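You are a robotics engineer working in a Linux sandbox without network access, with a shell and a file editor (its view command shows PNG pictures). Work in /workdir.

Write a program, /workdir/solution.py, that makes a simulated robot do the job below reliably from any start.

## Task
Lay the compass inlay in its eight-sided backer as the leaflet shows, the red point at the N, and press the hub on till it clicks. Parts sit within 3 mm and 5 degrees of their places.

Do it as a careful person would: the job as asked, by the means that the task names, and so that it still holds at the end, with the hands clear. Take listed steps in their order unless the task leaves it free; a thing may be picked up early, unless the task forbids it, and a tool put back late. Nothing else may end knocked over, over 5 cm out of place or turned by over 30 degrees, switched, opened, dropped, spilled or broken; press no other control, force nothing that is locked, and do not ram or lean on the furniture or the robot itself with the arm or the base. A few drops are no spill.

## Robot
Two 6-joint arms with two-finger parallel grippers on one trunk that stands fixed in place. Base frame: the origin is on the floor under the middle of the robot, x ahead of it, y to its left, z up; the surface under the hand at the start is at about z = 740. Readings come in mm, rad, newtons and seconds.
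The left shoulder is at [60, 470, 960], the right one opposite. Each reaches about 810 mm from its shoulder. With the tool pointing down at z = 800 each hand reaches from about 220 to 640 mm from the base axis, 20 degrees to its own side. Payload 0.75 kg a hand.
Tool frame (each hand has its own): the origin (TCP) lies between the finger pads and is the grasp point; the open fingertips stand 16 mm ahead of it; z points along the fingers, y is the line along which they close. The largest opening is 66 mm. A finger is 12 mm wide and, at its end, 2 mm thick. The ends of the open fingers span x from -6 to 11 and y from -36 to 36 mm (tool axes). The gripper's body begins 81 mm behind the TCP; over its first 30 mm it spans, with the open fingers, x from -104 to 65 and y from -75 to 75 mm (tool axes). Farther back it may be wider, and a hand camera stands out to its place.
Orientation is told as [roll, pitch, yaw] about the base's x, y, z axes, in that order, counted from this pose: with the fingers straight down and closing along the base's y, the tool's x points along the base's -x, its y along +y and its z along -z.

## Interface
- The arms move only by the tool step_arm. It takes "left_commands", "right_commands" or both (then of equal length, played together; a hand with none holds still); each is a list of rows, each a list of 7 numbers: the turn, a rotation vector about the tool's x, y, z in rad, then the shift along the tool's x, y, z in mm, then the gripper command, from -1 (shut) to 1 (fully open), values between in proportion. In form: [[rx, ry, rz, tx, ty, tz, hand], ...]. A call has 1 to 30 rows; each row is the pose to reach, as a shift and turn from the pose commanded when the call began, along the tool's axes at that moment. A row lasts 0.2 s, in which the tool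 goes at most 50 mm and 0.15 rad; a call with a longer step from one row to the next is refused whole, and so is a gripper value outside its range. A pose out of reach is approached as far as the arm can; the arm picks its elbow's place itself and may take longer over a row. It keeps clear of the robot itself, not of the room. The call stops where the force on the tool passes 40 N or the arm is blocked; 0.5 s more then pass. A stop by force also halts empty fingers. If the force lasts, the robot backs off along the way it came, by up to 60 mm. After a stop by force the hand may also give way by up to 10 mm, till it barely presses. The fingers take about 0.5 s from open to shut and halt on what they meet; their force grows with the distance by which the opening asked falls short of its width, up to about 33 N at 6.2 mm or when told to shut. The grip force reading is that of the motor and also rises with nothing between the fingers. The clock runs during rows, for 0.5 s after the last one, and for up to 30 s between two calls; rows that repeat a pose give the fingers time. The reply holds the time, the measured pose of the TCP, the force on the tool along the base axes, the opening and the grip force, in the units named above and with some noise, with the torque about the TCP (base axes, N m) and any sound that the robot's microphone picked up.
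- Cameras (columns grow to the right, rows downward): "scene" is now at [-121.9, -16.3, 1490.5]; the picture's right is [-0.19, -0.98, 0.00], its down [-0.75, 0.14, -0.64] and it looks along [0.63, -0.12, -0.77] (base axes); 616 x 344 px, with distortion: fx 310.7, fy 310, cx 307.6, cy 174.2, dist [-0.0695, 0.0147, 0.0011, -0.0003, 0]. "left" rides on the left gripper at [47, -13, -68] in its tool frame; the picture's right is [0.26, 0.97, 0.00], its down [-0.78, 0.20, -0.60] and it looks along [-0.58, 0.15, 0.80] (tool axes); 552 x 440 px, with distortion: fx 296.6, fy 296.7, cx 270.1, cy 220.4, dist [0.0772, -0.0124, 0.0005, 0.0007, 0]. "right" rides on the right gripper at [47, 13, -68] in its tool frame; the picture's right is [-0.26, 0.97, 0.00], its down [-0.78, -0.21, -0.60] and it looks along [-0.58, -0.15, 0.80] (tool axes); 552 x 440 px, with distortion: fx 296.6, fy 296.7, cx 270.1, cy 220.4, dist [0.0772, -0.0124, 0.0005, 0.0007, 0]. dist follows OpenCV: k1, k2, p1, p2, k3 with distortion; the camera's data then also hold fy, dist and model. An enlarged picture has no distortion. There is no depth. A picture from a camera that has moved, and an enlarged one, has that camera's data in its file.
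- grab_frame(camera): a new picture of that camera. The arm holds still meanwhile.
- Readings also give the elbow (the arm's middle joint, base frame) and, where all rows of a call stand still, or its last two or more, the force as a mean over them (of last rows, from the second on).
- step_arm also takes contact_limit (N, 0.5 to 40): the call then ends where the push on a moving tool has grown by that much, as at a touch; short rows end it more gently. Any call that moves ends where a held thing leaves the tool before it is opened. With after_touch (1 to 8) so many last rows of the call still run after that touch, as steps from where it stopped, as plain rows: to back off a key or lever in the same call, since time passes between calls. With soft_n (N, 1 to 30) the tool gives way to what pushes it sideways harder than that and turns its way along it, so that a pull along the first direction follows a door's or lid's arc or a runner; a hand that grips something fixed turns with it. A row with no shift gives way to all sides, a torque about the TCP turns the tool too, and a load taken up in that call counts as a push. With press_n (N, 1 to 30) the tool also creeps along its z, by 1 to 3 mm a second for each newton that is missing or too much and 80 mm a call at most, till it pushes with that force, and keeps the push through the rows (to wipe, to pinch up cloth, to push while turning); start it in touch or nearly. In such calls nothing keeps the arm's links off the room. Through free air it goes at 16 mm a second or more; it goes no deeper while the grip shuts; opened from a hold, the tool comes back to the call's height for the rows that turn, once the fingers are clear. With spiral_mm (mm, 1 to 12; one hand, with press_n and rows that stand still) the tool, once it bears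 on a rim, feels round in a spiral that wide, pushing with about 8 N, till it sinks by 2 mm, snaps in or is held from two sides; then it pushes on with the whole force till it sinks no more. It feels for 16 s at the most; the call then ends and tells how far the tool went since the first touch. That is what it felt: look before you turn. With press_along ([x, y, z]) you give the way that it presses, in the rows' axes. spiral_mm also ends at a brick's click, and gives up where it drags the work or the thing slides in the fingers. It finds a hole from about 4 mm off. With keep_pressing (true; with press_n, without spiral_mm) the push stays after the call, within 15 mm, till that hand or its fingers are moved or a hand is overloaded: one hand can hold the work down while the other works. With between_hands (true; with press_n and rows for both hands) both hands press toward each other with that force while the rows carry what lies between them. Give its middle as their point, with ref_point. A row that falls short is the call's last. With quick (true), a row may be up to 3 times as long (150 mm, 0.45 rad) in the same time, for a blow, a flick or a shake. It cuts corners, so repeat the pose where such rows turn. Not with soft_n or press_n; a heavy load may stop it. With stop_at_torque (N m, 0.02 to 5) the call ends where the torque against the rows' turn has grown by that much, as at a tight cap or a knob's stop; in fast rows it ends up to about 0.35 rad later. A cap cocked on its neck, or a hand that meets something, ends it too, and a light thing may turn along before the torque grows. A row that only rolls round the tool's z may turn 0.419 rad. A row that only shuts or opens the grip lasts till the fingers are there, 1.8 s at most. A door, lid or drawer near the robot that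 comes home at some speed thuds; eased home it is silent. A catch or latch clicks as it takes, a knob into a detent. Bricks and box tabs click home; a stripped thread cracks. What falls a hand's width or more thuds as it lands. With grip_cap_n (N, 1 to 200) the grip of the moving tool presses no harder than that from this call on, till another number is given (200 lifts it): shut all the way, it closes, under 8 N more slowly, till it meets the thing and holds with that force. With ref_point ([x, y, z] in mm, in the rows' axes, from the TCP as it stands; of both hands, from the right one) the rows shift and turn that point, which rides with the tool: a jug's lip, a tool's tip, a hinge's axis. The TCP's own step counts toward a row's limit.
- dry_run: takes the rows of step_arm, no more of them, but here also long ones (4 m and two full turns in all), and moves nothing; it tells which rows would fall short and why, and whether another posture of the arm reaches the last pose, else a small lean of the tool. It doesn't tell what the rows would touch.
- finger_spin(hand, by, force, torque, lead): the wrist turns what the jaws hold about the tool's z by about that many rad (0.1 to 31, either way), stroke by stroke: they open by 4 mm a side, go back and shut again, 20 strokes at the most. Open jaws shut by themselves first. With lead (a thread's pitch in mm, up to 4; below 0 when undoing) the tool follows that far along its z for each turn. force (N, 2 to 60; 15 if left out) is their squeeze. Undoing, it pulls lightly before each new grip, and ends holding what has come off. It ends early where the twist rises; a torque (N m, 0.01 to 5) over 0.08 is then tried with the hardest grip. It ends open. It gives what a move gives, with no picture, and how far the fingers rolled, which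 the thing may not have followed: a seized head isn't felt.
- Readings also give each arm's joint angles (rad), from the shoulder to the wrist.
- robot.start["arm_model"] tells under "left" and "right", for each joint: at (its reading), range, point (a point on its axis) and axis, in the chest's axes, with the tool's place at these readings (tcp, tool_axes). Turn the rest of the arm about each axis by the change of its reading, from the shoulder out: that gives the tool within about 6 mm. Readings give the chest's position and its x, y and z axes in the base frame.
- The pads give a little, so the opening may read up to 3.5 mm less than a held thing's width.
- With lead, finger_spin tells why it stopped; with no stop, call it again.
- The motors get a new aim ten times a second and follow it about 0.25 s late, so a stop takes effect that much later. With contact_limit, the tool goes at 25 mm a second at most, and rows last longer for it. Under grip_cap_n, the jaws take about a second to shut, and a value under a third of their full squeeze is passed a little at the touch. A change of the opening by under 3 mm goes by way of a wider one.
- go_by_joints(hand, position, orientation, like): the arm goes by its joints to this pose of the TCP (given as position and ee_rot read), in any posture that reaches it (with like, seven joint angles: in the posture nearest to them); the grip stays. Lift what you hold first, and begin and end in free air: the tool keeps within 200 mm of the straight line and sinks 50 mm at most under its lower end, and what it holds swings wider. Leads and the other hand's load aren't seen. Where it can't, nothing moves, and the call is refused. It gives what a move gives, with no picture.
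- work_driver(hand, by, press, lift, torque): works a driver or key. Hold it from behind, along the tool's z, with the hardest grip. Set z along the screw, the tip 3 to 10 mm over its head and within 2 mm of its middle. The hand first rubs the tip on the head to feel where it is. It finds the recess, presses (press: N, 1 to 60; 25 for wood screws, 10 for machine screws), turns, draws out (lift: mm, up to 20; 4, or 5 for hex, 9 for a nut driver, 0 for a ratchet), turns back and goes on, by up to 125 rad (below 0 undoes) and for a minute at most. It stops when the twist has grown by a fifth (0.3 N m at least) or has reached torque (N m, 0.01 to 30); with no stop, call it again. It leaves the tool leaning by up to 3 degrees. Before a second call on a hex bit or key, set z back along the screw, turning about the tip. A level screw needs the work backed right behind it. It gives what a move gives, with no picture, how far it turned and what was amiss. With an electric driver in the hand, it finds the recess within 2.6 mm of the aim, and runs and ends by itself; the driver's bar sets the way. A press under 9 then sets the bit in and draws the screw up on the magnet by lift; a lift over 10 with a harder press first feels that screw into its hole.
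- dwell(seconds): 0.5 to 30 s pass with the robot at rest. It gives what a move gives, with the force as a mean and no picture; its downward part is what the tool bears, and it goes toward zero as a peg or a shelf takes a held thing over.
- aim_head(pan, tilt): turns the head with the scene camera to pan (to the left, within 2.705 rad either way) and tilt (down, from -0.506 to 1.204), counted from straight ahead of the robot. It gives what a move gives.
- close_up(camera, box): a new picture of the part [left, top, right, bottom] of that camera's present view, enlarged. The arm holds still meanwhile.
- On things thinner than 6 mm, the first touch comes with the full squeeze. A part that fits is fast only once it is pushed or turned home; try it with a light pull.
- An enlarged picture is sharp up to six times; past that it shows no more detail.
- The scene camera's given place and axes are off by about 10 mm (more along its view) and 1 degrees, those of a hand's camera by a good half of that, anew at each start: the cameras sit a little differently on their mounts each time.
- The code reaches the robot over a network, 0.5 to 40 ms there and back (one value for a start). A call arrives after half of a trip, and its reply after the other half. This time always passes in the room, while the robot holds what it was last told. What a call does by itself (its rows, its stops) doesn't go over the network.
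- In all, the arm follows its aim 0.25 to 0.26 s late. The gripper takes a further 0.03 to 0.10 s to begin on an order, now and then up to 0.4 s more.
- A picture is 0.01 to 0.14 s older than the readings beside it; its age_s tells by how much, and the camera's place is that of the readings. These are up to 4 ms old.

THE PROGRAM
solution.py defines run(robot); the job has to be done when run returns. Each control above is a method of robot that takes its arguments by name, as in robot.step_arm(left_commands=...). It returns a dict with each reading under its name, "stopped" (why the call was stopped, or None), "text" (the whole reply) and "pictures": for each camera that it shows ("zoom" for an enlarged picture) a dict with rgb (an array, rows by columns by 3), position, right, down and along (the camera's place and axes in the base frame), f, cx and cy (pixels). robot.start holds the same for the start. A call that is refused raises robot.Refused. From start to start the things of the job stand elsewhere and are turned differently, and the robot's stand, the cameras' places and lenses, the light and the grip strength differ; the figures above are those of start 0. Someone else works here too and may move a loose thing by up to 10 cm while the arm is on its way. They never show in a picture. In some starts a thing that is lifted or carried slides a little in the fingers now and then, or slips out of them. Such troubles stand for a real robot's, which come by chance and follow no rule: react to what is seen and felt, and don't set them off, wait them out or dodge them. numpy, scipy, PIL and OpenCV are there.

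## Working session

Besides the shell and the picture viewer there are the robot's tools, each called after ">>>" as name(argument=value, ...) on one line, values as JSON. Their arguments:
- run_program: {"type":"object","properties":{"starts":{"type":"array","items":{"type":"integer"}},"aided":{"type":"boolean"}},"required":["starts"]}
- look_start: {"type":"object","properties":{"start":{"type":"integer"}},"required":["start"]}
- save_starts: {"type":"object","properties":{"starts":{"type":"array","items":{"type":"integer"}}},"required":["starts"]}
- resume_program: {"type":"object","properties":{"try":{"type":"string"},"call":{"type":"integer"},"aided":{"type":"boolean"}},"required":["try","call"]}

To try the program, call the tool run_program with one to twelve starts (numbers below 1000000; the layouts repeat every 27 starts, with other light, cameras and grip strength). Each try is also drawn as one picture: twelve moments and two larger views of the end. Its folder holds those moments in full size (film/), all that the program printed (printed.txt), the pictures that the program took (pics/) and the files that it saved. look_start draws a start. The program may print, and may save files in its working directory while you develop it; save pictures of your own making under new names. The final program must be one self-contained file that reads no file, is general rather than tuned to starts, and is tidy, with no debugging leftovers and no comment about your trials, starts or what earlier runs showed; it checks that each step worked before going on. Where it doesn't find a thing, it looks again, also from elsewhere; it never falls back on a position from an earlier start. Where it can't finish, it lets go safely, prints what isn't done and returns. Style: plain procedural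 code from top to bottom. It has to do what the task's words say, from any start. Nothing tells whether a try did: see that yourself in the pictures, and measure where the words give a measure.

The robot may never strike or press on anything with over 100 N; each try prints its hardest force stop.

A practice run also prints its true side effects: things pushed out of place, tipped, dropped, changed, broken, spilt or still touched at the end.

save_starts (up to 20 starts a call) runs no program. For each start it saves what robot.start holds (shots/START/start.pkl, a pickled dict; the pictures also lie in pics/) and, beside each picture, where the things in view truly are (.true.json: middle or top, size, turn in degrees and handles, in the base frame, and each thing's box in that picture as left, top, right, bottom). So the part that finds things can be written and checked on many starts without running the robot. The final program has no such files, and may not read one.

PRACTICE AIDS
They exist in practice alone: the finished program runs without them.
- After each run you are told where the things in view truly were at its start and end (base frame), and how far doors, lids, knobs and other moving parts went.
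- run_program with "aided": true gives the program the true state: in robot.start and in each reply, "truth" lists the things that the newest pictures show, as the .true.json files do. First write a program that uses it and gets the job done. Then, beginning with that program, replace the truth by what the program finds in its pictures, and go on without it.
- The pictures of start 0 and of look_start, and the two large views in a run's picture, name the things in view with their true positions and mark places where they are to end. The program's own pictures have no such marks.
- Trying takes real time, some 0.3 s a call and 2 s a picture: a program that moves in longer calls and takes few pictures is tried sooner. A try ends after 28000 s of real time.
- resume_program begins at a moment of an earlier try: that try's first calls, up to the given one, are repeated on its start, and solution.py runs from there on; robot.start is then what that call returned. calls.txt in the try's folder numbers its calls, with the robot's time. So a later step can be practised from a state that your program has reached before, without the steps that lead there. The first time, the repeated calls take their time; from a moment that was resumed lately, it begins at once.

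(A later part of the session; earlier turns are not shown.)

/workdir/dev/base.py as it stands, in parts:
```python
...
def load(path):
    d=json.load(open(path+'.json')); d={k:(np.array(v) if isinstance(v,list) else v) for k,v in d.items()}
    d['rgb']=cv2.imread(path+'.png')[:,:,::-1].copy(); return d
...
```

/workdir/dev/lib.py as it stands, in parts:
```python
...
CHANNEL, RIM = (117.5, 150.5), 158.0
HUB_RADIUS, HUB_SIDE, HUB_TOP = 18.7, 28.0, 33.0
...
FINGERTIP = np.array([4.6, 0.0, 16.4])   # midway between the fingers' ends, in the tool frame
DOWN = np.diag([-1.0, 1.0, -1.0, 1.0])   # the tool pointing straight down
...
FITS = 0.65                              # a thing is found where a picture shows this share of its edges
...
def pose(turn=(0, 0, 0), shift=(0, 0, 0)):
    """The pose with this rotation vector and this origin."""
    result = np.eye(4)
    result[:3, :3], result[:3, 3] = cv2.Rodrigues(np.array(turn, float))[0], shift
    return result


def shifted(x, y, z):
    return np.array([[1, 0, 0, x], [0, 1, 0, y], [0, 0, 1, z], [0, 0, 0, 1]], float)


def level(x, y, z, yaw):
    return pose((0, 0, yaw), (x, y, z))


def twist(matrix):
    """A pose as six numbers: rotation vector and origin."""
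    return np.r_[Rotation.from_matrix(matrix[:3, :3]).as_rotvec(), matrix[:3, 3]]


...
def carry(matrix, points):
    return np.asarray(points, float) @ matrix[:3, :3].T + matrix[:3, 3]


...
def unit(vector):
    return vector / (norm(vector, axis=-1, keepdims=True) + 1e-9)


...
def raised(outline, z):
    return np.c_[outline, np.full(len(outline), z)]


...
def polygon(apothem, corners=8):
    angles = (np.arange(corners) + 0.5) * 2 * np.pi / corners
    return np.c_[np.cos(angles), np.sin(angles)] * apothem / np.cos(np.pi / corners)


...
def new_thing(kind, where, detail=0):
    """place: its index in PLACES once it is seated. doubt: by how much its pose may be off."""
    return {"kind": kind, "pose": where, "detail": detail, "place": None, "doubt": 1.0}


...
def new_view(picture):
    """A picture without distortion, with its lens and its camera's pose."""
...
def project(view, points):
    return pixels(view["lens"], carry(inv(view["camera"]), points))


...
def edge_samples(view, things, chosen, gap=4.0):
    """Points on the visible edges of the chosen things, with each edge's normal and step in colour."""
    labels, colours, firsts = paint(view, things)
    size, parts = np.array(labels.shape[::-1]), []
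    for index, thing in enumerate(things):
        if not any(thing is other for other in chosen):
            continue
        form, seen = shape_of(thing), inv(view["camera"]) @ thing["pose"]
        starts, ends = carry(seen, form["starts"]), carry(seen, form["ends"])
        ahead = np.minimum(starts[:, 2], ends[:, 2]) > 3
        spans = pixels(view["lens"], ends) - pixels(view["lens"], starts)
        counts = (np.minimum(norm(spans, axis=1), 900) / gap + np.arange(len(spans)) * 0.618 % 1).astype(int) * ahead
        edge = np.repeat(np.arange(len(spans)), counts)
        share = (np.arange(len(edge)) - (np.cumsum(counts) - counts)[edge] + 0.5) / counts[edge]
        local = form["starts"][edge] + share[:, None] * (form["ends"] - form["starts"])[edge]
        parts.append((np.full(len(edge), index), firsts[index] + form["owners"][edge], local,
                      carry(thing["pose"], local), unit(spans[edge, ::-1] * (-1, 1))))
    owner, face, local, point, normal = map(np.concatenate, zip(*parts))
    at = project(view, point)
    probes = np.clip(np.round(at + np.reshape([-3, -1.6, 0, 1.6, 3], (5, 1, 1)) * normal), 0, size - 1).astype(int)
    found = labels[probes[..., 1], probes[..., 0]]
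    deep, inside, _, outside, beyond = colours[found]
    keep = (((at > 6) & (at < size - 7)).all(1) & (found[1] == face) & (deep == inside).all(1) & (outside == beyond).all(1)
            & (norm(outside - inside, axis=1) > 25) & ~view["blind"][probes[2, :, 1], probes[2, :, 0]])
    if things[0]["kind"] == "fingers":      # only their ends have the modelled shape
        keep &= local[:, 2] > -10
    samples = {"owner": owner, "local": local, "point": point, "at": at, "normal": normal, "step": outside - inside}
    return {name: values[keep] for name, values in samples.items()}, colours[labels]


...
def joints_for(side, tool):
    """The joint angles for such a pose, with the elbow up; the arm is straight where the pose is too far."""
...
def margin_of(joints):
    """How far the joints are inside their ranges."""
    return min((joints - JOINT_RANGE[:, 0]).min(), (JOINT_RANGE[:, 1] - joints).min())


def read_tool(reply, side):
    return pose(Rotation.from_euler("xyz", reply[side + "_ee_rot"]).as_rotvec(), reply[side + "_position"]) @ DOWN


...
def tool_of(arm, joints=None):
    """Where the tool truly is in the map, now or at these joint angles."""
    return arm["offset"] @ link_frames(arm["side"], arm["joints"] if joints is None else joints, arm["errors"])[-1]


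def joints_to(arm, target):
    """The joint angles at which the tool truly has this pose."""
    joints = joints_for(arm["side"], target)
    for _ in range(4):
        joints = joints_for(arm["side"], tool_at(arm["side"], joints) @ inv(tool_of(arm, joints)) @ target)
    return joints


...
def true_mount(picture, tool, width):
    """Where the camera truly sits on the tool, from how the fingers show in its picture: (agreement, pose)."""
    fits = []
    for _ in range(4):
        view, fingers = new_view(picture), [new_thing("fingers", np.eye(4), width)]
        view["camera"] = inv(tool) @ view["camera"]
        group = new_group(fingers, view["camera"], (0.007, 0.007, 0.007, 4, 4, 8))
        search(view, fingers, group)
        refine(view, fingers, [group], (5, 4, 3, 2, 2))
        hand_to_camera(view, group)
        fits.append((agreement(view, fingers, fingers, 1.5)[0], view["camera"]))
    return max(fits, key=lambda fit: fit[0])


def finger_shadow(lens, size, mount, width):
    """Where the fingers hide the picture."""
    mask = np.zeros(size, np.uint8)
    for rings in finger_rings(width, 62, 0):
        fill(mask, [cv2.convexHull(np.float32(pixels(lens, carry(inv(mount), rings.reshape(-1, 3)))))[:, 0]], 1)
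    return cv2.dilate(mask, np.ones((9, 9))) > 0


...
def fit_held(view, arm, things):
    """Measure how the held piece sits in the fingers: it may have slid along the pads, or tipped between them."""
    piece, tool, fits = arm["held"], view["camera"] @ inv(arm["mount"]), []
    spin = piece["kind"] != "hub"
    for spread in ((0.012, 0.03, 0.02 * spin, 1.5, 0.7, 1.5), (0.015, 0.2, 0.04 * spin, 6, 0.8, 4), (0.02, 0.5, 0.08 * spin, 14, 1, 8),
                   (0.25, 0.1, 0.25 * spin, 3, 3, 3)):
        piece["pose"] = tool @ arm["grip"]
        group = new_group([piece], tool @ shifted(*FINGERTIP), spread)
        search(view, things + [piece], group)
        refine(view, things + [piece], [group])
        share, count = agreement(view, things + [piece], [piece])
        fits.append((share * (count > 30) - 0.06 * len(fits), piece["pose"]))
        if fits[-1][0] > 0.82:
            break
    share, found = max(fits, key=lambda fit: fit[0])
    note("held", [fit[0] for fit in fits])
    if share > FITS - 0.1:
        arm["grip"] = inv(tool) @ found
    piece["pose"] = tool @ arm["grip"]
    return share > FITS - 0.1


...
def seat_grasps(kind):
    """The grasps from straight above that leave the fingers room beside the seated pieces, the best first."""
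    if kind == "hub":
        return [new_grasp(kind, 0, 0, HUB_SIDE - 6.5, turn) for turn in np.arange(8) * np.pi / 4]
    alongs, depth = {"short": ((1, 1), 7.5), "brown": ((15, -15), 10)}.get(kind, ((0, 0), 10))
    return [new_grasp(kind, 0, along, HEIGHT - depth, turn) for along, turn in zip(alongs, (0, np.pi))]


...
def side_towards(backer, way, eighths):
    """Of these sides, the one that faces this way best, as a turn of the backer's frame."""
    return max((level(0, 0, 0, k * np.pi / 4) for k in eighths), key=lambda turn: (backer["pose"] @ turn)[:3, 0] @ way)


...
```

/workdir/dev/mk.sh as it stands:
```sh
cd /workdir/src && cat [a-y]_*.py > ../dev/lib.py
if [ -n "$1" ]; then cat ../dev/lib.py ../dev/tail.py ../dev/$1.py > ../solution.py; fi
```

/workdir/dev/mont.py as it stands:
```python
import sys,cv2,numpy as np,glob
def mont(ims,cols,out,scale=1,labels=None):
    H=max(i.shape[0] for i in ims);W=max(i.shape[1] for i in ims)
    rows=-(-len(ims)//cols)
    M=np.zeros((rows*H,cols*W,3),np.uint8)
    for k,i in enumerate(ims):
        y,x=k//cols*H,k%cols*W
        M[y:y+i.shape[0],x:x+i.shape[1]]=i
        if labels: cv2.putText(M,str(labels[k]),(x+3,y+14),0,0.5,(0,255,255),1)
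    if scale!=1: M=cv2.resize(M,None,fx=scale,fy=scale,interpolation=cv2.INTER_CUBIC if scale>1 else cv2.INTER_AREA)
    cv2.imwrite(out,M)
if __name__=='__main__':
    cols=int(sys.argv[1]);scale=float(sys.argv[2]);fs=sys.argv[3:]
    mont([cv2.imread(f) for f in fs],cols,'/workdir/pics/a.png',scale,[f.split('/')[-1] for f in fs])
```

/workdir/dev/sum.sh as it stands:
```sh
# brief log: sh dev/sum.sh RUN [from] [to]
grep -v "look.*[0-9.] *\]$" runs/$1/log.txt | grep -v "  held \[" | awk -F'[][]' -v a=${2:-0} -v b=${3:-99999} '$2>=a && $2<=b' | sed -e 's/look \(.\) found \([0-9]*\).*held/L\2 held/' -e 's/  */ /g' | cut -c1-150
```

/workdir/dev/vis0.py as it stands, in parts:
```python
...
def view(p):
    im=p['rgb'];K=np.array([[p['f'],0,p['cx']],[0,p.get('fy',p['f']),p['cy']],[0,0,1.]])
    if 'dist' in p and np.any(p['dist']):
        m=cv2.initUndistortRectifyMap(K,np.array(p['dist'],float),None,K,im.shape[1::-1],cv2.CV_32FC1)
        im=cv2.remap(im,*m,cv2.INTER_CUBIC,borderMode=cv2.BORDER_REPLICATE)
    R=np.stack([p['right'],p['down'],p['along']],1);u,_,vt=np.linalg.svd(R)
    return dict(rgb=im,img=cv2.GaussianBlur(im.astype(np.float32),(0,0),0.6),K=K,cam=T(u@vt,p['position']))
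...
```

```bash
cd /workdir && cat > dev/t_push.py <<'E'
import sys,pickle
sys.path.insert(0,'/workdir/dev')
from lib import *
np.set_printoptions(suppress=True,precision=2,linewidth=200)
for s in (0,3,6):
    n,world=pickle.load(open(f'runs/021_start{s}/ck/17.pkl','rb'))
    for a in world['arms'].values(): a['world']=world
    arm,backer=world['arms']['left'],world['things'][0]
    goal=world["home"] - 10 * unit(world["home"] - backer["pose"][:2, 3])
    way = np.r_[goal - backer["pose"][:2, 3], 0]
    side = side_towards(backer, way, range(8))
    ahead, across = (backer["pose"] @ side)[:3, :2].T
    print(s,way,ahead)
    for lean in (-0.2,0,0.2):
      for turn in (0,np.pi):
        target=backer['pose']@side @ pose((0, lean, 0), (-RIM - 14, 0, 10)) @level(0,0,0,turn)@ DOWN @ shifted(*-FINGERTIP)
        print(lean,turn,target[:3,3],[ (joints_to(arm,t),round(margin_of(joints_to(arm,t)),2)) for t in (target,)],[round(margin_of(joints_to(arm,t)),2) for t in (shifted(0,0,60)@target,shifted(*way)@target,shifted(*way+(0,0,60))@target)])
E
python3 dev/t_push.py; sh dev/sum.sh 021_start5 | sed -n '1,200p' | grep -E "survey|pick|TROUBLE|put" | head -24
```

```text
0 [ 172.57 -173.36    0.  ] [ 0.71 -0.7   0.  ]
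-0.2 0 [270.55 312.66 766.99] [(array([ 0.59,  0.18,  2.59,  0.34,  0.18, -0.4 ]), np.float64(-0.12))] [np.float64(0.16), np.float64(0.39), np.float64(0.53)]
-0.2 3.141592653589793 [264.15 319.01 765.16] [(array([0.58, 0.18, 2.62, 0.44, 0.15, 2.62]), np.float64(-0.15))] [np.float64(0.1), np.float64(-0.06), np.float64(-0.07)]
0 0 [272.93 310.3  766.4 ] [(array([ 0.62,  0.25,  2.44,  0.13,  0.47, -0.17]), np.float64(0.17))] [np.float64(0.41), np.float64(0.39), np.float64(0.5)]
0 3.141592653589793 [266.39 316.78 766.4 ] [(array([0.61, 0.23, 2.47, 0.14, 0.44, 2.95]), np.float64(-0.0))] [np.float64(-0.01), np.float64(-0.1), np.float64(-0.1)]
0.2 0 [275.17 308.07 765.16] [(array([ 0.64,  0.34,  2.28,  0.09,  0.73, -0.11]), np.float64(0.43))] [np.float64(0.63), np.float64(0.24), np.float64(0.33)]
0.2 3.141592653589793 [268.77 314.42 766.99] [(array([0.63, 0.32, 2.32, 0.09, 0.71, 3.02]), np.float64(-0.07))] [np.float64(-0.06), np.float64(-0.11), np.float64(-0.11)]
3 [ 176.48 -236.67    0.  ] [ 0.66 -0.75 -0.  ]
-0.2 0 [276.76 315.83 766.99] [(array([ 0.58,  0.17,  2.63,  0.34,  0.13, -0.65]), np.float64(-0.17))] [np.float64(0.12), np.float64(0.41), np.float64(0.52)]
-0.2 3.141592653589793 [270.81 322.61 765.16] [(array([0.58, 0.17, 2.65, 0.31, 0.13, 2.52]), np.float64(-0.17))] [np.float64(0.12), np.float64(-0.09), np.float64(-0.1)]
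0 0 [278.97 313.32 766.4 ] [(array([ 0.63,  0.23,  2.48, -0.02,  0.41, -0.25]), np.float64(0.11))] [np.float64(0.36), np.float64(0.28), np.float64(0.37)]
0 3.141592653589793 [272.9  320.23 766.4 ] [(array([ 0.63,  0.22,  2.5 , -0.03,  0.41,  2.9 ]), np.float64(0.05))] [np.float64(0.05), np.float64(-0.11), np.float64(-0.11)]
0.2 0 [281.06 310.94 765.16] [(array([ 0.66,  0.32,  2.33, -0.08,  0.67, -0.17]), np.float64(0.37))] [np.float64(0.58), np.float64(0.07), np.float64(0.15)]
0.2 3.141592653589793 [275.11 317.71 766.99] [(array([ 0.66,  0.31,  2.35, -0.09,  0.67,  2.98]), np.float64(-0.03))] [np.float64(-0.01), np.float64(-0.12), np.float64(-0.12)]
6 [ 170.22 -193.66    0.  ] [ 0.69 -0.72  0.  ]
-0.2 0 [283.17 327.6  766.99] [(array([ 0.57,  0.19,  2.6 ,  0.26,  0.19, -0.5 ]), np.float64(-0.11))] [np.float64(0.17), np.float64(0.41), np.float64(0.55)]
-0.2 3.141592653589793 [276.93 334.11 765.16] [(array([0.56, 0.19, 2.63, 0.38, 0.16, 2.51]), np.float64(-0.14))] [np.float64(0.15), np.float64(-0.1), np.float64(-0.11)]
0 0 [285.49 325.19 766.4 ] [(array([ 0.61,  0.25,  2.45, -0.03,  0.47, -0.18]), np.float64(0.17))] [np.float64(0.41), np.float64(0.36), np.float64(0.47)]
0 3.141592653589793 [279.12 331.83 766.4 ] [(array([ 0.6 ,  0.24,  2.48, -0.02,  0.44,  2.94]), np.float64(0.01))] [np.float64(0.0), np.float64(-0.13), np.float64(-0.13)]
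0.2 0 [287.68 322.9  765.16] [(array([ 0.64,  0.35,  2.29, -0.09,  0.72, -0.1 ]), np.float64(0.42))] [np.float64(0.63), np.float64(0.2), np.float64(0.29)]
0.2 3.141592653589793 [281.44 329.41 766.99] [(array([ 0.63,  0.32,  2.33, -0.08,  0.71,  3.03]), np.float64(-0.08))] [np.float64(-0.06), np.float64(-0.15), np.float64(-0.14)]
[12] survey 18 backer [556 -52 0 0] missing [] strays [] 60s
[39] pick l north [570 167 0 5] lean [-7. 0.] at [-8. 0. 9.] open 51.0
[45] put [563.7 316.3] -45.0 0.0
[61] survey 18 backer [556 -52 0 0] missing [] strays [] 179s
[61] pick l short [394 367 0 151] lean [-0. 0.] at [-3. 0. 9.6] open 45.0
[68] put [387.2 421.1] 157.5 0.0
[72] pick l hub [279 43 0 0] lean [-0. 0.] at [ 0. 0. 16.] open 59.0
[79] put [278. -56.] 0.0 0.0
[83] pick l short [432 293 0 11] lean [-0. 0.] at [-3. 0. 9.6] open 45.0
[89] put [491. 406.] 0.0 0.0
[93] pick l short [416 139 0 -5] lean [-0. -0.] at [-3. 0. 9.6] open 45.0
[99] put [323. 392.] 0.0 0.0
[115] survey 18 backer [556 -52 0 0] missing [] strays [] 276s
[115] pick l short [408 216 0 4] lean [-0. -0.] at [-3. 0. 9.6] open 45.0
[122] put [336.8 488.9] -22.5 0.0
[138] survey 18 backer [556 -52 0 0] missing [] strays [] 318s
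[161] survey 18 backer [379 178 0 -3] missing [] strays [] 358s
[161] pick l north [562 319 0 -45] lean [0. 0.] at [-8. 0. 11.6] open 51.0
[175] pick l long [593 370 0 147] lean [ 0. -0.] at [-8. 0. 11.6] open 51.0
[188] pick l long [662 236 0 -23] lean [-21. 0.] at [-8. 0. 7.8] open 51.0
[194] put [565.4 290.9] -22.5 0.0
[198] pick l long [566 290 0 -23] lean [-0. 0.] at [-8. 0. 11.6] open 51.0
[224] survey 18 backer [379 178 0 -3] missing [] strays [] 474s
[224] !! TROUBLE no hand can take the long piece
```

```bash
cd /workdir && ls shots | tr '\n' ' '; ls shots/10 shots/10/pics 2>/dev/null; python3 -c "
import json;d=json.load(open('shots/10/pics/000_scene.true.json'));print(str(d)[:600])"; cat dev/t_survey.py | head -50
```

```text
0 1 10 11 12 13 14 15 16 17 18 19 2 3 4 5 6 7 8 9 shots/10:
pics
start.pkl

shots/10/pics:
000_left.json
000_left.png
000_left.true.json
000_right.json
000_right.png
000_right.true.json
000_scene.json
000_scene.png
000_scene.true.json
{'time_s': 0.0, 'things': [{'name': 'north point', 'centre': [624.0, 265.0, 751.0], 'size': [33.0, 92.0, 22.0], 'yaw': -87.0, 'tilt': 0, 'foot_top_z': [740.0, 762.0], 'box': [279, 75, 287, 98]}, {'name': 'long point', 'centre': [629.0, 330.0, 751.0], 'size': [33.0, 92.0, 22.0], 'yaw': -93.0, 'tilt': 0, 'foot_top_z': [740.0, 762.0], 'box': [260, 81, 268, 94]}, {'name': 'long point', 'centre': [624.0, 395.0, 751.0], 'size': [33.0, 92.0, 22.0], 'yaw': -87.0, 'tilt': 0, 'foot_top_z': [740.0, 762.0], 'box': [242, 71, 253, 93]}, {'name': 'long point', 'centre': [625.0, 545.0, 751.0], 'size': [33.0, 
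import sys,pickle,json,time;sys.path.insert(0,'/workdir/dev')
from lib import *
import lib
from mont import mont
np.set_printoptions(suppress=True,precision=1,linewidth=200)
ims=[]
for s in map(int,sys.argv[1:]):
    log,rec,st=pickle.load(open(f'/workdir/runs/012_start{s}/log.pkl','rb'))
    views=[new_view(l['pic']) for l in log if l['cam']=='scene']
    class R:
        start=pickle.load(open(f'/workdir/shots/{s}/start.pkl','rb'))
        def aim_head(s,**k):pass
    w={"robot": R(), "things": [new_thing("backer", shifted(0, 0, TABLE))], "way": empty_map() > 0,"head": None, "stale": True, "troubles": 0, "lost": 0}
    w['arms']={side:dict(new_arm(w,side),parked=True) for side in SIDES}
    lib.head_views=lambda r:views
    t0=time.time();survey(w);t1=time.time()
    out=[]
    for p in loose_in(w):
        ways=[any_grasp(w,a,p) for a in w['arms'].values() if np.hypot(*(p["pose"][:3, 3] - SHOULDER * (1, SIDES[a["side"]], 1))[:2]) < 820]
        ways=[x for x in ways if x]
        if not ways: out.append((p['kind'],p['pose'][:2,3].round().tolist(),None))
        else:
            x=min(ways,key=lambda x:x[0])
            if x[0]>22: out.append((p['kind'],p['pose'][:2,3].round().tolist(),round(x[0]),np.degrees(np.arcsin((p['pose']@x[1]['tool'])[2,:2])).round().tolist(),round(hand_room(w,p['pose']@x[1]['tool']))))
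    print(s,len(w['things']),'%.1fs %.1fs'%(t1-t0,time.time()-t1),[p['kind'] for p in loose_in(w) if stance_of(p) or not lies_flat(p)],choose_station(w),out)
    im=np.clip(even_colours(mosaic(views,2.))['image'],0,255).astype(np.uint8)[:,:,::-1].copy()
    im[abs(w['room']['image'])<2.5]=(0,0,255);ims.append(im)
    w['robot']=None
    for a in w['arms'].values():a['robot']=None
    pickle.dump(w,open(f'/workdir/runs/012_start{s}/world.pkl','wb'))
mont(ims,2,'/workdir/pics/a.png',0.9)
```

```bash
cd /workdir && cat > dev/t_far.py <<'E'
import json,numpy as np
rows=[]
for s in range(20):
    for t in json.load(open(f'shots/{s}/pics/000_scene.true.json'))['things']:
        c=np.array(t['centre'][:2]);sh=np.array([60,470*np.sign(c[1])]);d=c-sh
        ax=np.radians(t['yaw'])+(np.pi/2 if 'point' in t['name'] else 0)
        off=np.degrees(abs((ax-np.arctan2(d[1],d[0])+np.pi/2)%np.pi-np.pi/2))
        r=np.hypot(*d)
        if r>640 and off>25 or r>715 or r<300: rows.append((round(r),round(off),s,t['name'],c.tolist()))
for r in sorted(rows,key=lambda r:-(r[0]+r[1]*1.0)):print(r)
E
python3 dev/t_far.py
```

```text
(699, 90, 5, 'long point', [750.0, 358.0])
(680, 90, 16, 'long point', [738.0, 422.0])
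(659, 87, 17, 'brown border piece', [705.0, -334.0])
(730, 9, 18, 'orange border piece', [788.0, -423.0])
(716, 21, 5, 'orange border piece', [741.0, -250.0])
(686, 51, 12, 'long point', [744.0, 528.0])
(685, 45, 11, 'long point', [742.0, 403.0])
(651, 76, 2, 'brown border piece', [706.0, -388.0])
(687, 38, 13, 'long point', [687.0, 189.0])
(683, 41, 2, 'long point', [724.0, 310.0])
(698, 26, 14, 'long point', [721.0, 246.0])
(667, 45, 7, 'long point', [727.0, 459.0])
(683, 27, 12, 'long point', [731.0, 345.0])
(653, 56, 6, 'long point', [705.0, 368.0])
(675, 34, 13, 'north point', [622.0, 96.0])
(672, 31, 19, 'brown border piece', [725.0, -376.0])
(667, 30, 0, 'north point', [675.0, 211.0])
(671, 26, 8, 'orange border piece', [654.0, -157.0])
(662, 27, 11, 'orange border piece', [667.0, -207.0])
(655, 31, 18, 'orange border piece', [659.0, -204.0])
(652, 32, 0, 'orange border piece', [654.0, -202.0])
(645, 35, 3, 'north point', [624.0, 158.0])
(645, 29, 11, 'orange border piece', [674.0, -274.0])
(295, 75, 13, 'orange border piece', [295.0, -291.0])
(278, 85, 8, 'short point', [338.0, 476.0])
(294, 57, 2, 'orange border piece', [325.0, -343.0])
(259, 59, 4, 'brown border piece', [301.0, -374.0])
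(265, 33, 13, 'brown border piece', [320.0, -417.0])
(288, 2, 0, 'orange border piece', [336.0, -387.0])
```

```bash
cd /workdir && python3 - <<'E'
p='src/b_vision.py';s=open(p).read()
s=s.replace('''    if things[0]["kind"] == "fingers":      # only their ends have the modelled shape
        keep &= local[:, 2] > -10
''','''    keep &= local[:, 2] > np.array([thing.get("lowest", -1) for thing in things])[owner]
''')
s=s.replace('''    """Points on the visible edges of the chosen things, with each edge's normal and step in colour."""''','''    """Points on the visible edges of the chosen things, above their "lowest", with each edge's normal and step in colour."""''')
open(p,'w').write(s)
p='src/e_hand.py';s=open(p).read()
s=s.replace('''[new_thing("fingers", np.eye(4), width)]''','''[dict(new_thing("fingers", np.eye(4), width), lowest=-10)]''')
s=s.replace('''    piece, tool, fits = arm["held"], view["camera"] @ inv(arm["mount"]), []
    spin = piece["kind"] != "hub"
''','''    tool, spin, fits = view["camera"] @ inv(arm["mount"]), arm["held"]["kind"] != "hub", []
    piece = dict(arm["held"], lowest=-1 if spin else HUB_SIDE - 1)     # the hub's side mirrors what is round it
''')
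s=s.replace('''    piece["pose"] = tool @ arm["grip"]
    return share > FITS - 0.1''','''    arm["held"]["pose"] = tool @ arm["grip"]
    return share > FITS - 0.1''')
open(p,'w').write(s)
E
sh dev/mk.sh
cat > dev/t_hub.py <<'E'
import sys,pickle,json,glob,re,os
sys.path.insert(0,'/workdir/dev')
from lib import *
import lib
from mont import mont
np.set_printoptions(suppress=True,precision=1,linewidth=200)
def load(f):
    d=json.load(open(f[:-4]+'.json'));d=d.get('camera',d)
    d['rgb']=cv2.imread(f)[:,:,::-1].copy();return d
def pics_by_call(run):
    calls=[l.split() for l in open(f'runs/{run}/calls.txt')]
    return calls
fits=[]
lib.note=lambda *a:fits.append(np.round(a[1],2))
ims=[]
for s,calls in ((0,(612,616,644,676,708,712)),(2,(572,576,604)),(3,(652,)),(6,(580,)),(7,(538,))):
    run=f'021_start{s}'
    n,w=pickle.load(open(f'runs/{run}/ck/16.pkl','rb'))
    st=pickle.load(open(f'shots/{s}/start.pkl','rb'))
    nominal=inv(read_tool(st,'left'))@new_view(st['pictures']['left'])['camera']
    T={int(l.split()[0]):float(l.split()[1]) for l in open(f'runs/{run}/calls.txt') if l[0].isdigit()}
    files={f:json.load(open(f[:-4]+'.json')) for f in glob.glob(f'runs/{run}/pics/*left.png')}
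    for c in calls:
        f=min(files,key=lambda f:abs(files[f].get('time_s',files[f].get('t',0))-T[c]))
        pic=load(f);view=new_view(pic);arm=w['arms']['left'];arm['world']=w
        arm['joints']=joints_for('left',view['camera']@inv(nominal));arm['offset']=np.eye(4);arm['width']=36.5
        view['camera']=tool_of(arm)@arm['mount']
        view["blind"] |= finger_shadow(view["lens"], view["blind"].shape, arm["mount"], arm["width"])
        hub=[t for t in w['things'] if t['kind']=='hub'][0];arm['held']=hub
        g=inv(seat_grasps('hub')[0]['tool']);arm['grip']=g.copy()
        things=[t for t in w['things'] if t is not hub]
        ok=fit_held(view,arm,things);t=twist(inv(g)@arm['grip'])
        print(s,c,os.path.basename(f),ok,fits[-1],np.degrees(t[:3]),t[3:])
        im=np.clip(view['image'],0,255).astype(np.uint8)[:,:,::-1].copy()
        im=cv2.resize(im[60:240,190:370],None,fx=2,fy=2,interpolation=cv2.INTER_CUBIC)
        for z in (0,HUB_SIDE):
            for x in project(view,carry(hub['pose'],raised(polygon(HUB_RADIUS,30),z))): cv2.circle(im,tuple(np.round((x-(190,60))*2+.5).astype(int)),1,(255,0,255) if z==0 else (0,255,0),-1)
        ims.append(im)
mont(ims,4,'/workdir/pics/a.png',0.9)
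E
python3 dev/t_hub.py
```

```text
0 612 088_left.png False [0. 0. 0. 0.] [0. 0. 0.] [0. 0. 0.]
0 616 088_left.png False [ 0.   0.  -0.1  0.3] [0. 0. 0.] [0. 0. 0.]
0 644 088_left.png False [ 0.   0.1 -0.  -0.1] [0. 0. 0.] [0. 0. 0.]
0 676 088_left.png False [0.  0.  0.  0.2] [0. 0. 0.] [0. 0. 0.]
0 708 088_left.png False [ 0.  0.  0. -0.] [0. 0. 0.] [0. 0. 0.]
0 712 088_left.png False [ 0.   0.  -0.1  0. ] [0. 0. 0.] [0. 0. 0.]
2 572 312_left.png False [ 0.  -0.  -0.1 -0.2] [0. 0. 0.] [0. 0. 0.]
2 576 312_left.png False [ 0.  -0.  -0.1 -0.2] [0. 0. 0.] [0. 0. 0.]
2 604 312_left.png False [ 0.  -0.  -0.1 -0.1] [0. 0. 0.] [0. 0. 0.]
3 652 178_left.png False [ 0.   0.1 -0.1 -0.1] [0. 0. 0.] [0. 0. 0.]
6 580 627_left.png True [ 0.1  0.8  0.7 -0. ] [-0.5  2.9 -0. ] [ -1.2  -0.3 -29.6]
7 538 493_left.png False [ 0.1 -0.1  0.  -0.1] [0. 0. 0.] [0. 0. 0.]
```

View /workdir/pics/a.png

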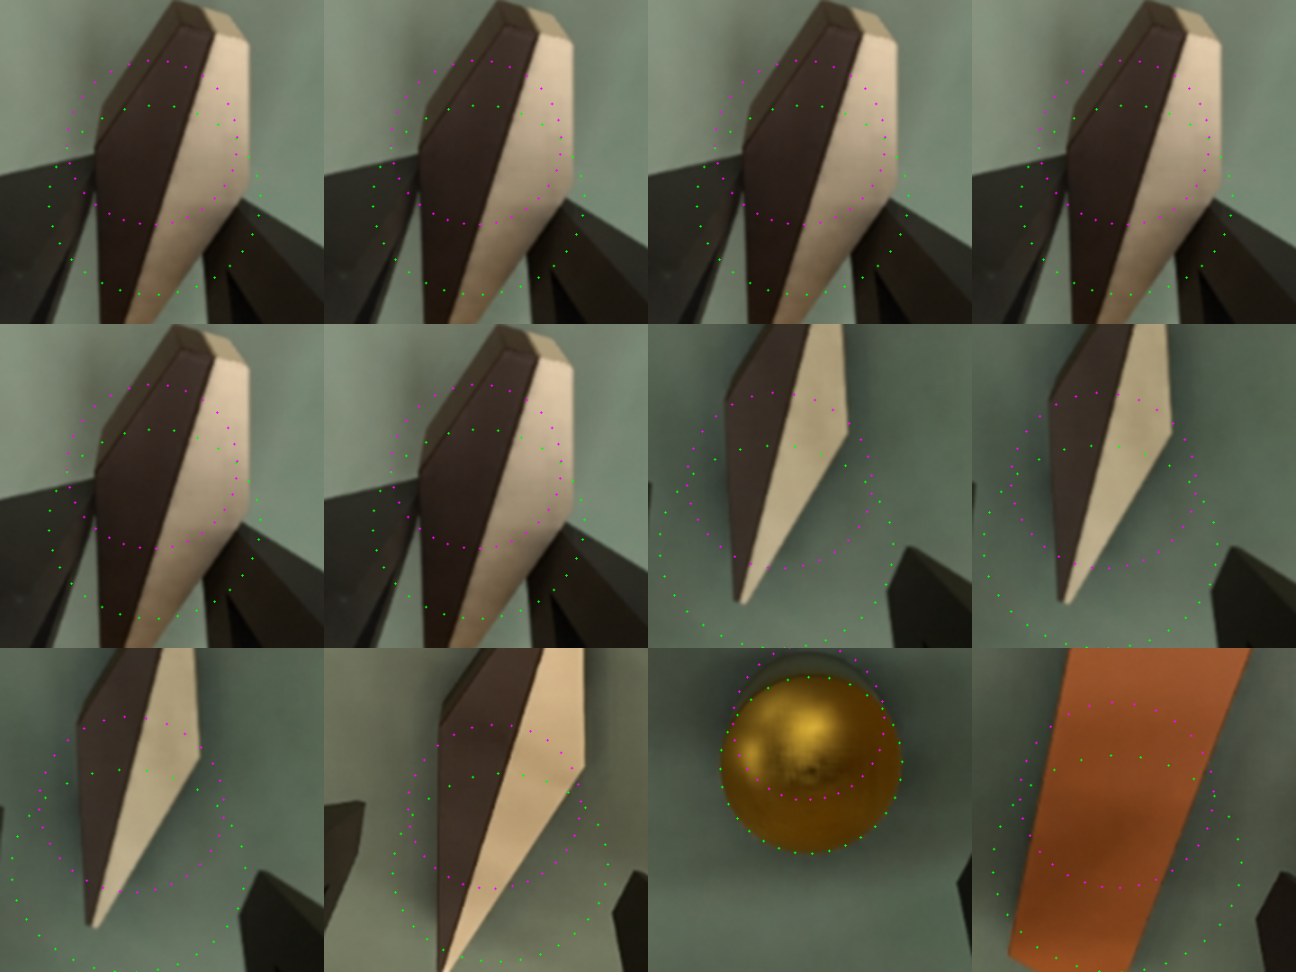

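```bash
cd /workdir && cat runs/021_start0/pics/648_left.json | tr -d ' \n' | cut -c1-500; echo; python3 - <<'E'
s=open('/workdir/dev/t_hub.py').read()
s=s.replace('''    files={f:json.load(open(f[:-4]+'.json')) for f in glob.glob(f'runs/{run}/pics/*left.png')}
''','''    N={};k=0
    for l in open(f'runs/{run}/calls.txt'):
        if not l[0].isdigit(): continue
        l=l.split();N[int(l[0])]=l[3]
    allp=sorted((f for f in glob.glob(f'runs/{run}/pics/*.png')),key=lambda f:int(os.path.basename(f).split('_')[0]))
    print(len(allp),sum(v in('grab_frame','close_up') for v in N.values()),len(N))
''')
s=s.replace('''f=min(files,key=lambda f:abs(files[f].get('time_s',files[f].get('t',0))-T[c]))''','''continue''')
open('/workdir/dev/t_hub2.py','w').write(s)
E
python3 dev/t_hub2.py 2>&1 | head -5; ls runs/021_start0/pics/*.png | sed -n '1,60p' | xargs -n1 basename | tr '\n' ' '; head -24 runs/021_start0/calls.txt | awk '{print $1,$4}' | tr '\n' ' '
```

```text
{"position":[423.2,135.3,902.1],"right":[0.4624,0.8791,-0.1152],"down":[0.7555,-0.3227,0.5701],"along":[0.464,-0.3507,-0.8135],"f":296.6,"cx":270.1,"cy":220.4,"fy":296.7,"dist":[0.0772,-0.0124,0.0005,0.0007,0],"model":"radial","age_s":0.03}

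302 299 891
264 261 783
273 270 831
267 264 759
231 228 717
000_left.png 000_right.png 000_scene.png 005_scene.png 006_zoom.png 007_zoom.png 008_zoom.png 009_zoom.png 010_zoom.png 011_zoom.png 012_zoom.png 013_zoom.png 017_right.png 020_right.png 024_right.png 027_right.png 030_right.png 038_left.png 041_left.png 045_left.png 048_left.png 051_left.png 054_left.png 059_left.png 068_left.png 073_left.png 083_left.png 088_left.png 096_left.png 103_scene.png 104_zoom.png 105_zoom.png 106_zoom.png 107_zoom.png 108_zoom.png 109_zoom.png 110_zoom.png 111_zoom.png 115_left.png 119_left.png 127_left.png 131_left.png 140_scene.png 141_zoom.png 142_zoom.png 143_zoom.png 144_zoom.png 145_zoom.png 146_zoom.png 147_zoom.png 148_zoom.png 151_left.png 164_scene.png 165_zoom.png 166_zoom.png 167_zoom.png 168_zoom.png 169_zoom.png 170_zoom.png 171_zoom.png 1 go_by_joints 2 go_by_joints 3 aim_head 4 grab_frame 5 close_up 6 close_up 7 close_up 8 close_up 9 close_up 10 close_up 11 close_up 12 close_up 13 step_arm 14 step_arm 15 grab_frame 16 step_arm 17 grab_frame 18 step_arm 19 step_arm 20 grab_frame 21 step_arm 22 grab_frame 23 step_arm 24 grab_frame 
```

```bash
cd /workdir && cat >> dev/mont.py <<'E'
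def pic_of(run,call):
    import glob,os
    allp=sorted(glob.glob(f'/workdir/runs/{run}/pics/*.png'),key=lambda f:int(os.path.basename(f).split('_')[0]))[3:]
    cs=[int(l.split()[0]) for l in open(f'/workdir/runs/{run}/calls.txt') if l[0].isdigit() and l.split()[3] in('grab_frame','close_up')]
    return allp[cs.index(call)]
E
python3 - <<'E'
s=open('/workdir/dev/t_hub.py').read()
s=s.replace('''f=min(files,key=lambda f:abs(files[f].get('time_s',files[f].get('t',0))-T[c]))''','''f=pic_of(run,c)''').replace('import mont','import mont,pic_of')
open('/workdir/dev/t_hub.py','w').write(s)
E
python3 dev/t_hub.py
```

```text
0 612 668_left.png True [0.8 0.7 0.7 0.6] [-0.2  0.7 -0. ] [-0.2  0.1  0.4]
0 616 672_left.png True [0.5 0.6 0.6 0.6] [ 0.1 17.5  0. ] [-5.8  0.3 -0. ]
0 644 700_left.png True [0.8 0.7 0.2 0.6] [-0.1  0.  -0. ] [0.9 0.1 1.7]
0 676 732_left.png True [0.8 0.7 0.3 0.6] [-0.1  0.1 -0. ] [0.6 0.  1.2]
0 708 764_left.png True [0.8 0.7 0.7 0.6] [-0.2  0.8 -0. ] [-0.3  0.   0.8]
0 712 768_left.png True [0.7 0.6 0.5 0.5] [ 0.  12.7 -0. ] [-1.1  0.6 -4.4]
2 572 626_left.png True [0.8 0.7 0.7 0.6] [-0. -1. -0.] [2.8 0.1 1.7]
2 576 630_left.png True [0.5 0.7 0.2 0.6] [ 0.7 13.6 -0. ] [-0.8  0.4  1.2]
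2 604 658_left.png True [0.8 0.7 0.7 0.7] [-0.1 -1.  -0. ] [0.2 0.1 0.2]
3 652 708_left.png True [0.9] [-0.1  0.7 -0. ] [-0.7  0.   1.4]
6 580 632_left.png True [0.8] [-0.1  0.4 -0. ] [1.3 0.  2.3]
7 538 592_left.png True [0.8 0.8 0.7 0.6] [-0.  -0.6 -0. ] [2.1 0.1 1.9]
```

View /workdir/pics/a.png

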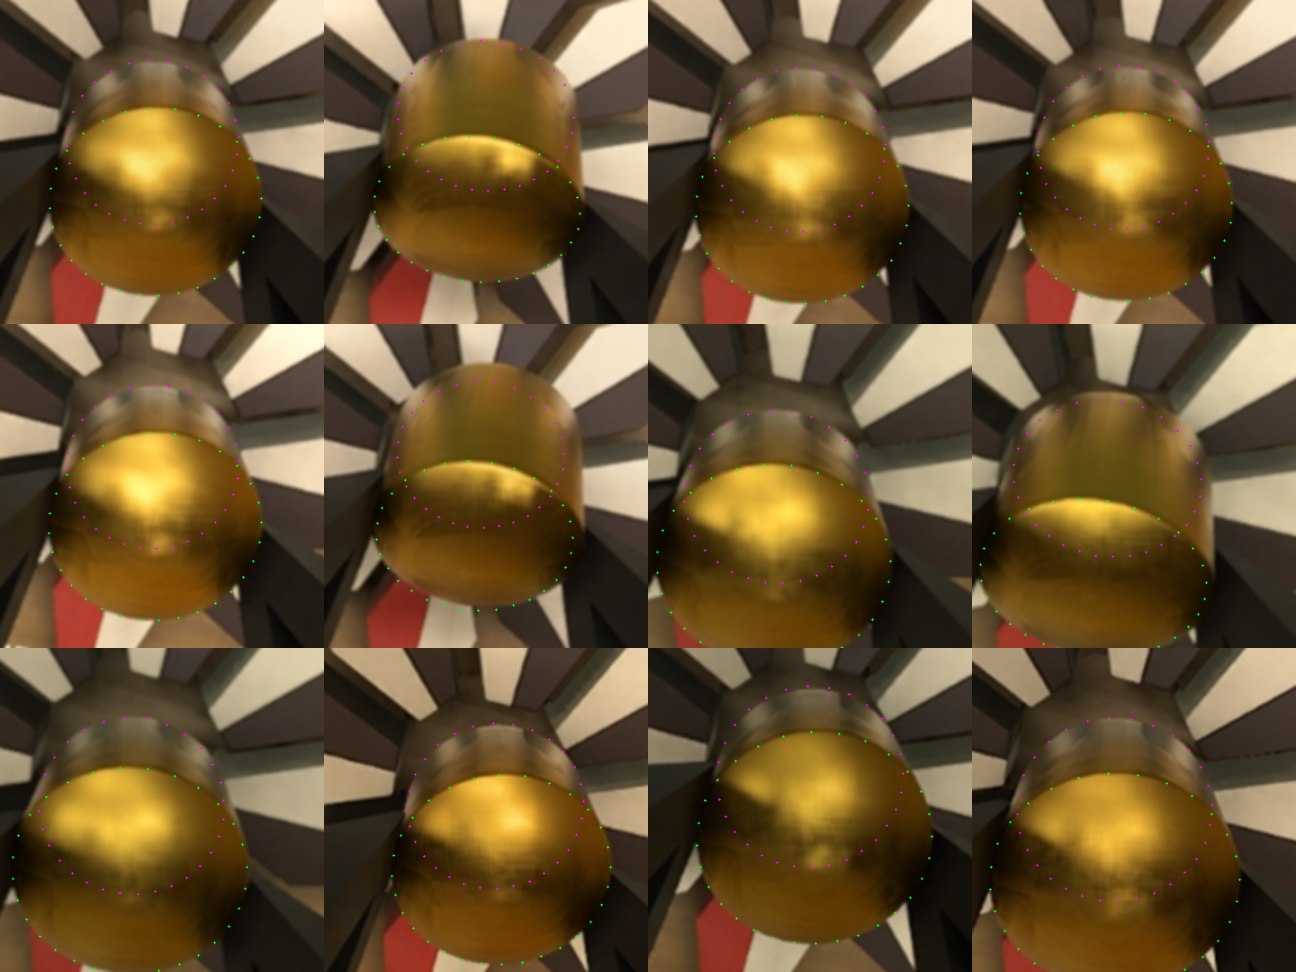

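```bash
cd /workdir && cat > dev/stat.py <<'E'
import sys,re,glob,numpy as np
np.set_printoptions(suppress=True,precision=1,linewidth=200)
O=[];I=[];C=[];M=[];H=[];R=[]
for f in sorted(glob.glob(f'/workdir/runs/{sys.argv[1]}_start*/log.txt')):
    kind=None;n=0
    for l in open(f):
        num=lambda t:np.array([float(x) for x in re.findall(r'-?\d+\.?\d*(?:e-?\d+)?',t)])
        b=l.split(']',1)[1] if l.startswith('[') else ''
        if b.startswith(' pick'): kind=b.split()[2];n=0
        if b.startswith('   over'): O.append(num(b)[:6]);n+=1;last=num(b)[:6]
        if b.startswith('   over') and n>1: R.append((f.split('/')[-2],l.split(']')[0][1:],kind))
        if b.startswith('   in'): I.append(num(b)[:9])
        if b.startswith('   check'): C.append(np.r_[num(b)[:6]])
        if b.startswith('   miss'): M.append(num(b))
        if b.startswith('   held'): H.append((num(b).max(),len(num(b)),kind,f.split('/')[-2],l.split(']')[0][1:]))
for n,A in (('over',O),('in',I),('check',C),('miss',M)):
    A=np.array(A);print(n,len(A),'\n  mean',A.mean(0),'sd',A.std(0),'\n  min',A.min(0),'max',A.max(0))
print('retries',R);print('held',len(H),sorted(h for h in H if h[2]!='hub')[:6])
E
python3 dev/stat.py 021; grep -h -B3 -A1 "don't get down" runs/021_start0/log.txt | cut -c1-150; grep -h -E "  F |drawn" runs/021*/log.txt
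```

```text
over 93 
  mean [-0.   3.6 -0.  -2.1 -0.  12.8] sd [0.2 5.8 0.2 5.2 1.1 3.9] 
  min [-0.7 -6.8 -0.7 -8.5 -3.   7.9] max [ 0.7  9.8  0.4  8.7  2.8 24.7]
in 93 
  mean [-0.1 -0.1  0.   0.6 -0.1 -0.3 -2.1  2.   9. ] sd [0.2 0.3 0.2 1.8 0.9 1.7 3.5 3.1 5.6] 
  min [-0.8 -1.3 -0.4 -1.5 -2.5 -2.1 -7.4 -4.4 -0.3] max [ 0.4  0.5  0.5  8.   1.9  8.7  4.2  7.9 21.5]
check 88 
  mean [ -0.   -0.8  -0.    0.1   0.9 310.2] sd [ 0.4  0.5  0.3  0.7  0.1 58.2] 
  min [ -0.9  -2.6  -1.5  -1.4   0.7 114. ] max [  1.    0.2   0.6   1.7   1.  409. ]
miss 208 
  mean [ 0.5 -0.1  0.3] sd [0.9 0.7 1.1] 
  min [-3.2 -2.1 -8.2] max [3.8 4.2 3.9]
retries [('021_start0', '713', 'hub')]
held 188 [(np.float64(0.3), 4, 'brown', '021_start6', '363'), (np.float64(0.5), 4, 'orange', '021_start3', '562'), (np.float64(0.8), 1, 'brown', '021_start2', '389'), (np.float64(0.8), 1, 'long', '021_start0', '180'), (np.float64(0.8), 1, 'long', '021_start2', '181'), (np.float64(0.8), 1, 'long', '021_start5', '194')]
[316]   look l found 2  off [ 0.2 -0.   0. ] [-0.6  0.5 -0.2]
[317]   miss [ 1.1 -2.1  2.7]
[318]   miss [-2.   4.2 -8.2]
[318] !! TROUBLE the fingers don't get down beside the brown piece
[333] survey 18 backer [392 192   0   0] missing [] strays [] 649s
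[129]   drawn 7.4 [ 178.  -180.3   -0.2] [-177.4  180.     0. ]
[130]   F [-2.5, 2.8, 3.4]
[145]   drawn 7.6 [ 173.2 -199.5   -0. ] [-174.3  200.1    0. ]
[146]   F [-2.0, 0.6, 0.1]
[178]   drawn 7.4 [ 174.2 -253.    -1.1] [-173.9  253.2    0. ]
[179]   F [-1.1, 3.7, 4.7]
[146]   drawn 7.6 [ 169.7 -235.    -1.7] [-169.9  235.6    0. ]
[147]   F [-2.2, 4.0, 8.4]
[101]   drawn 7.7 [ 174.2 -204.    -1.1] [-176.2  204.8    0. ]
[102]   F [-2.8, 2.3, 5.8]
[109]   drawn 7.4 [ 174.  -186.2   -0.3] [-173.9  186.6    0. ]
[110]   F [-3.0, 2.2, 2.4]
```

```bash
cd /workdir && sh dev/sum.sh 021_start6 356 368; sh dev/sum.sh 021_start3 555 580; python3 dev/mont.py 2 0.9 runs/021_start6/dbg/0363.jpg runs/021_start3/dbg/0562.jpg
```

```text
[356] survey 18 backer [401 205 0 -1] missing [] strays [] 728s
[356] pick r brown [ 641 -339 0 90] lean [ 0. -0.] at [0. 0. 9.6] open 54.0
[356] route 8.0 20.0 [216.6 106.4 74.8 111.4 148.2 170.8 174.6 0. ]
[360] miss [1.1 0.3 0.9]
[362] w 21.4 of 31.8
[363] put [306. 0.] 45.0 0.0
[364] REPLY step_arm stopped in row 1 (right hand): the held thing left the tool; the commanded pose is now the measured one []
[364] !! TROUBLE stopped in row 1 (right hand): the held thing left the tool; the commanded pose is now the measured one
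[555] route 2.0 20.0 [50.6 0. ]
[559] miss [-0.3 0.5 -0.1]
[561] w 31.3 of 31.8
[562] put [348. -56.] -180.0 0.0
[563] route 2.0 20.0 [6.9 0. ]
[569] pick l orange [348 -56 0 180] lean [-0. 0.] at [ 0. 0. 11.6] open 54.0
[573] route 8.0 20.0 [ 84.8 54.5 52.4 8.6 10. 182.8 186.3 0. ]
[577] miss [ 0. -0.6 0.5]
[579] w 31.1 of 31.8
```

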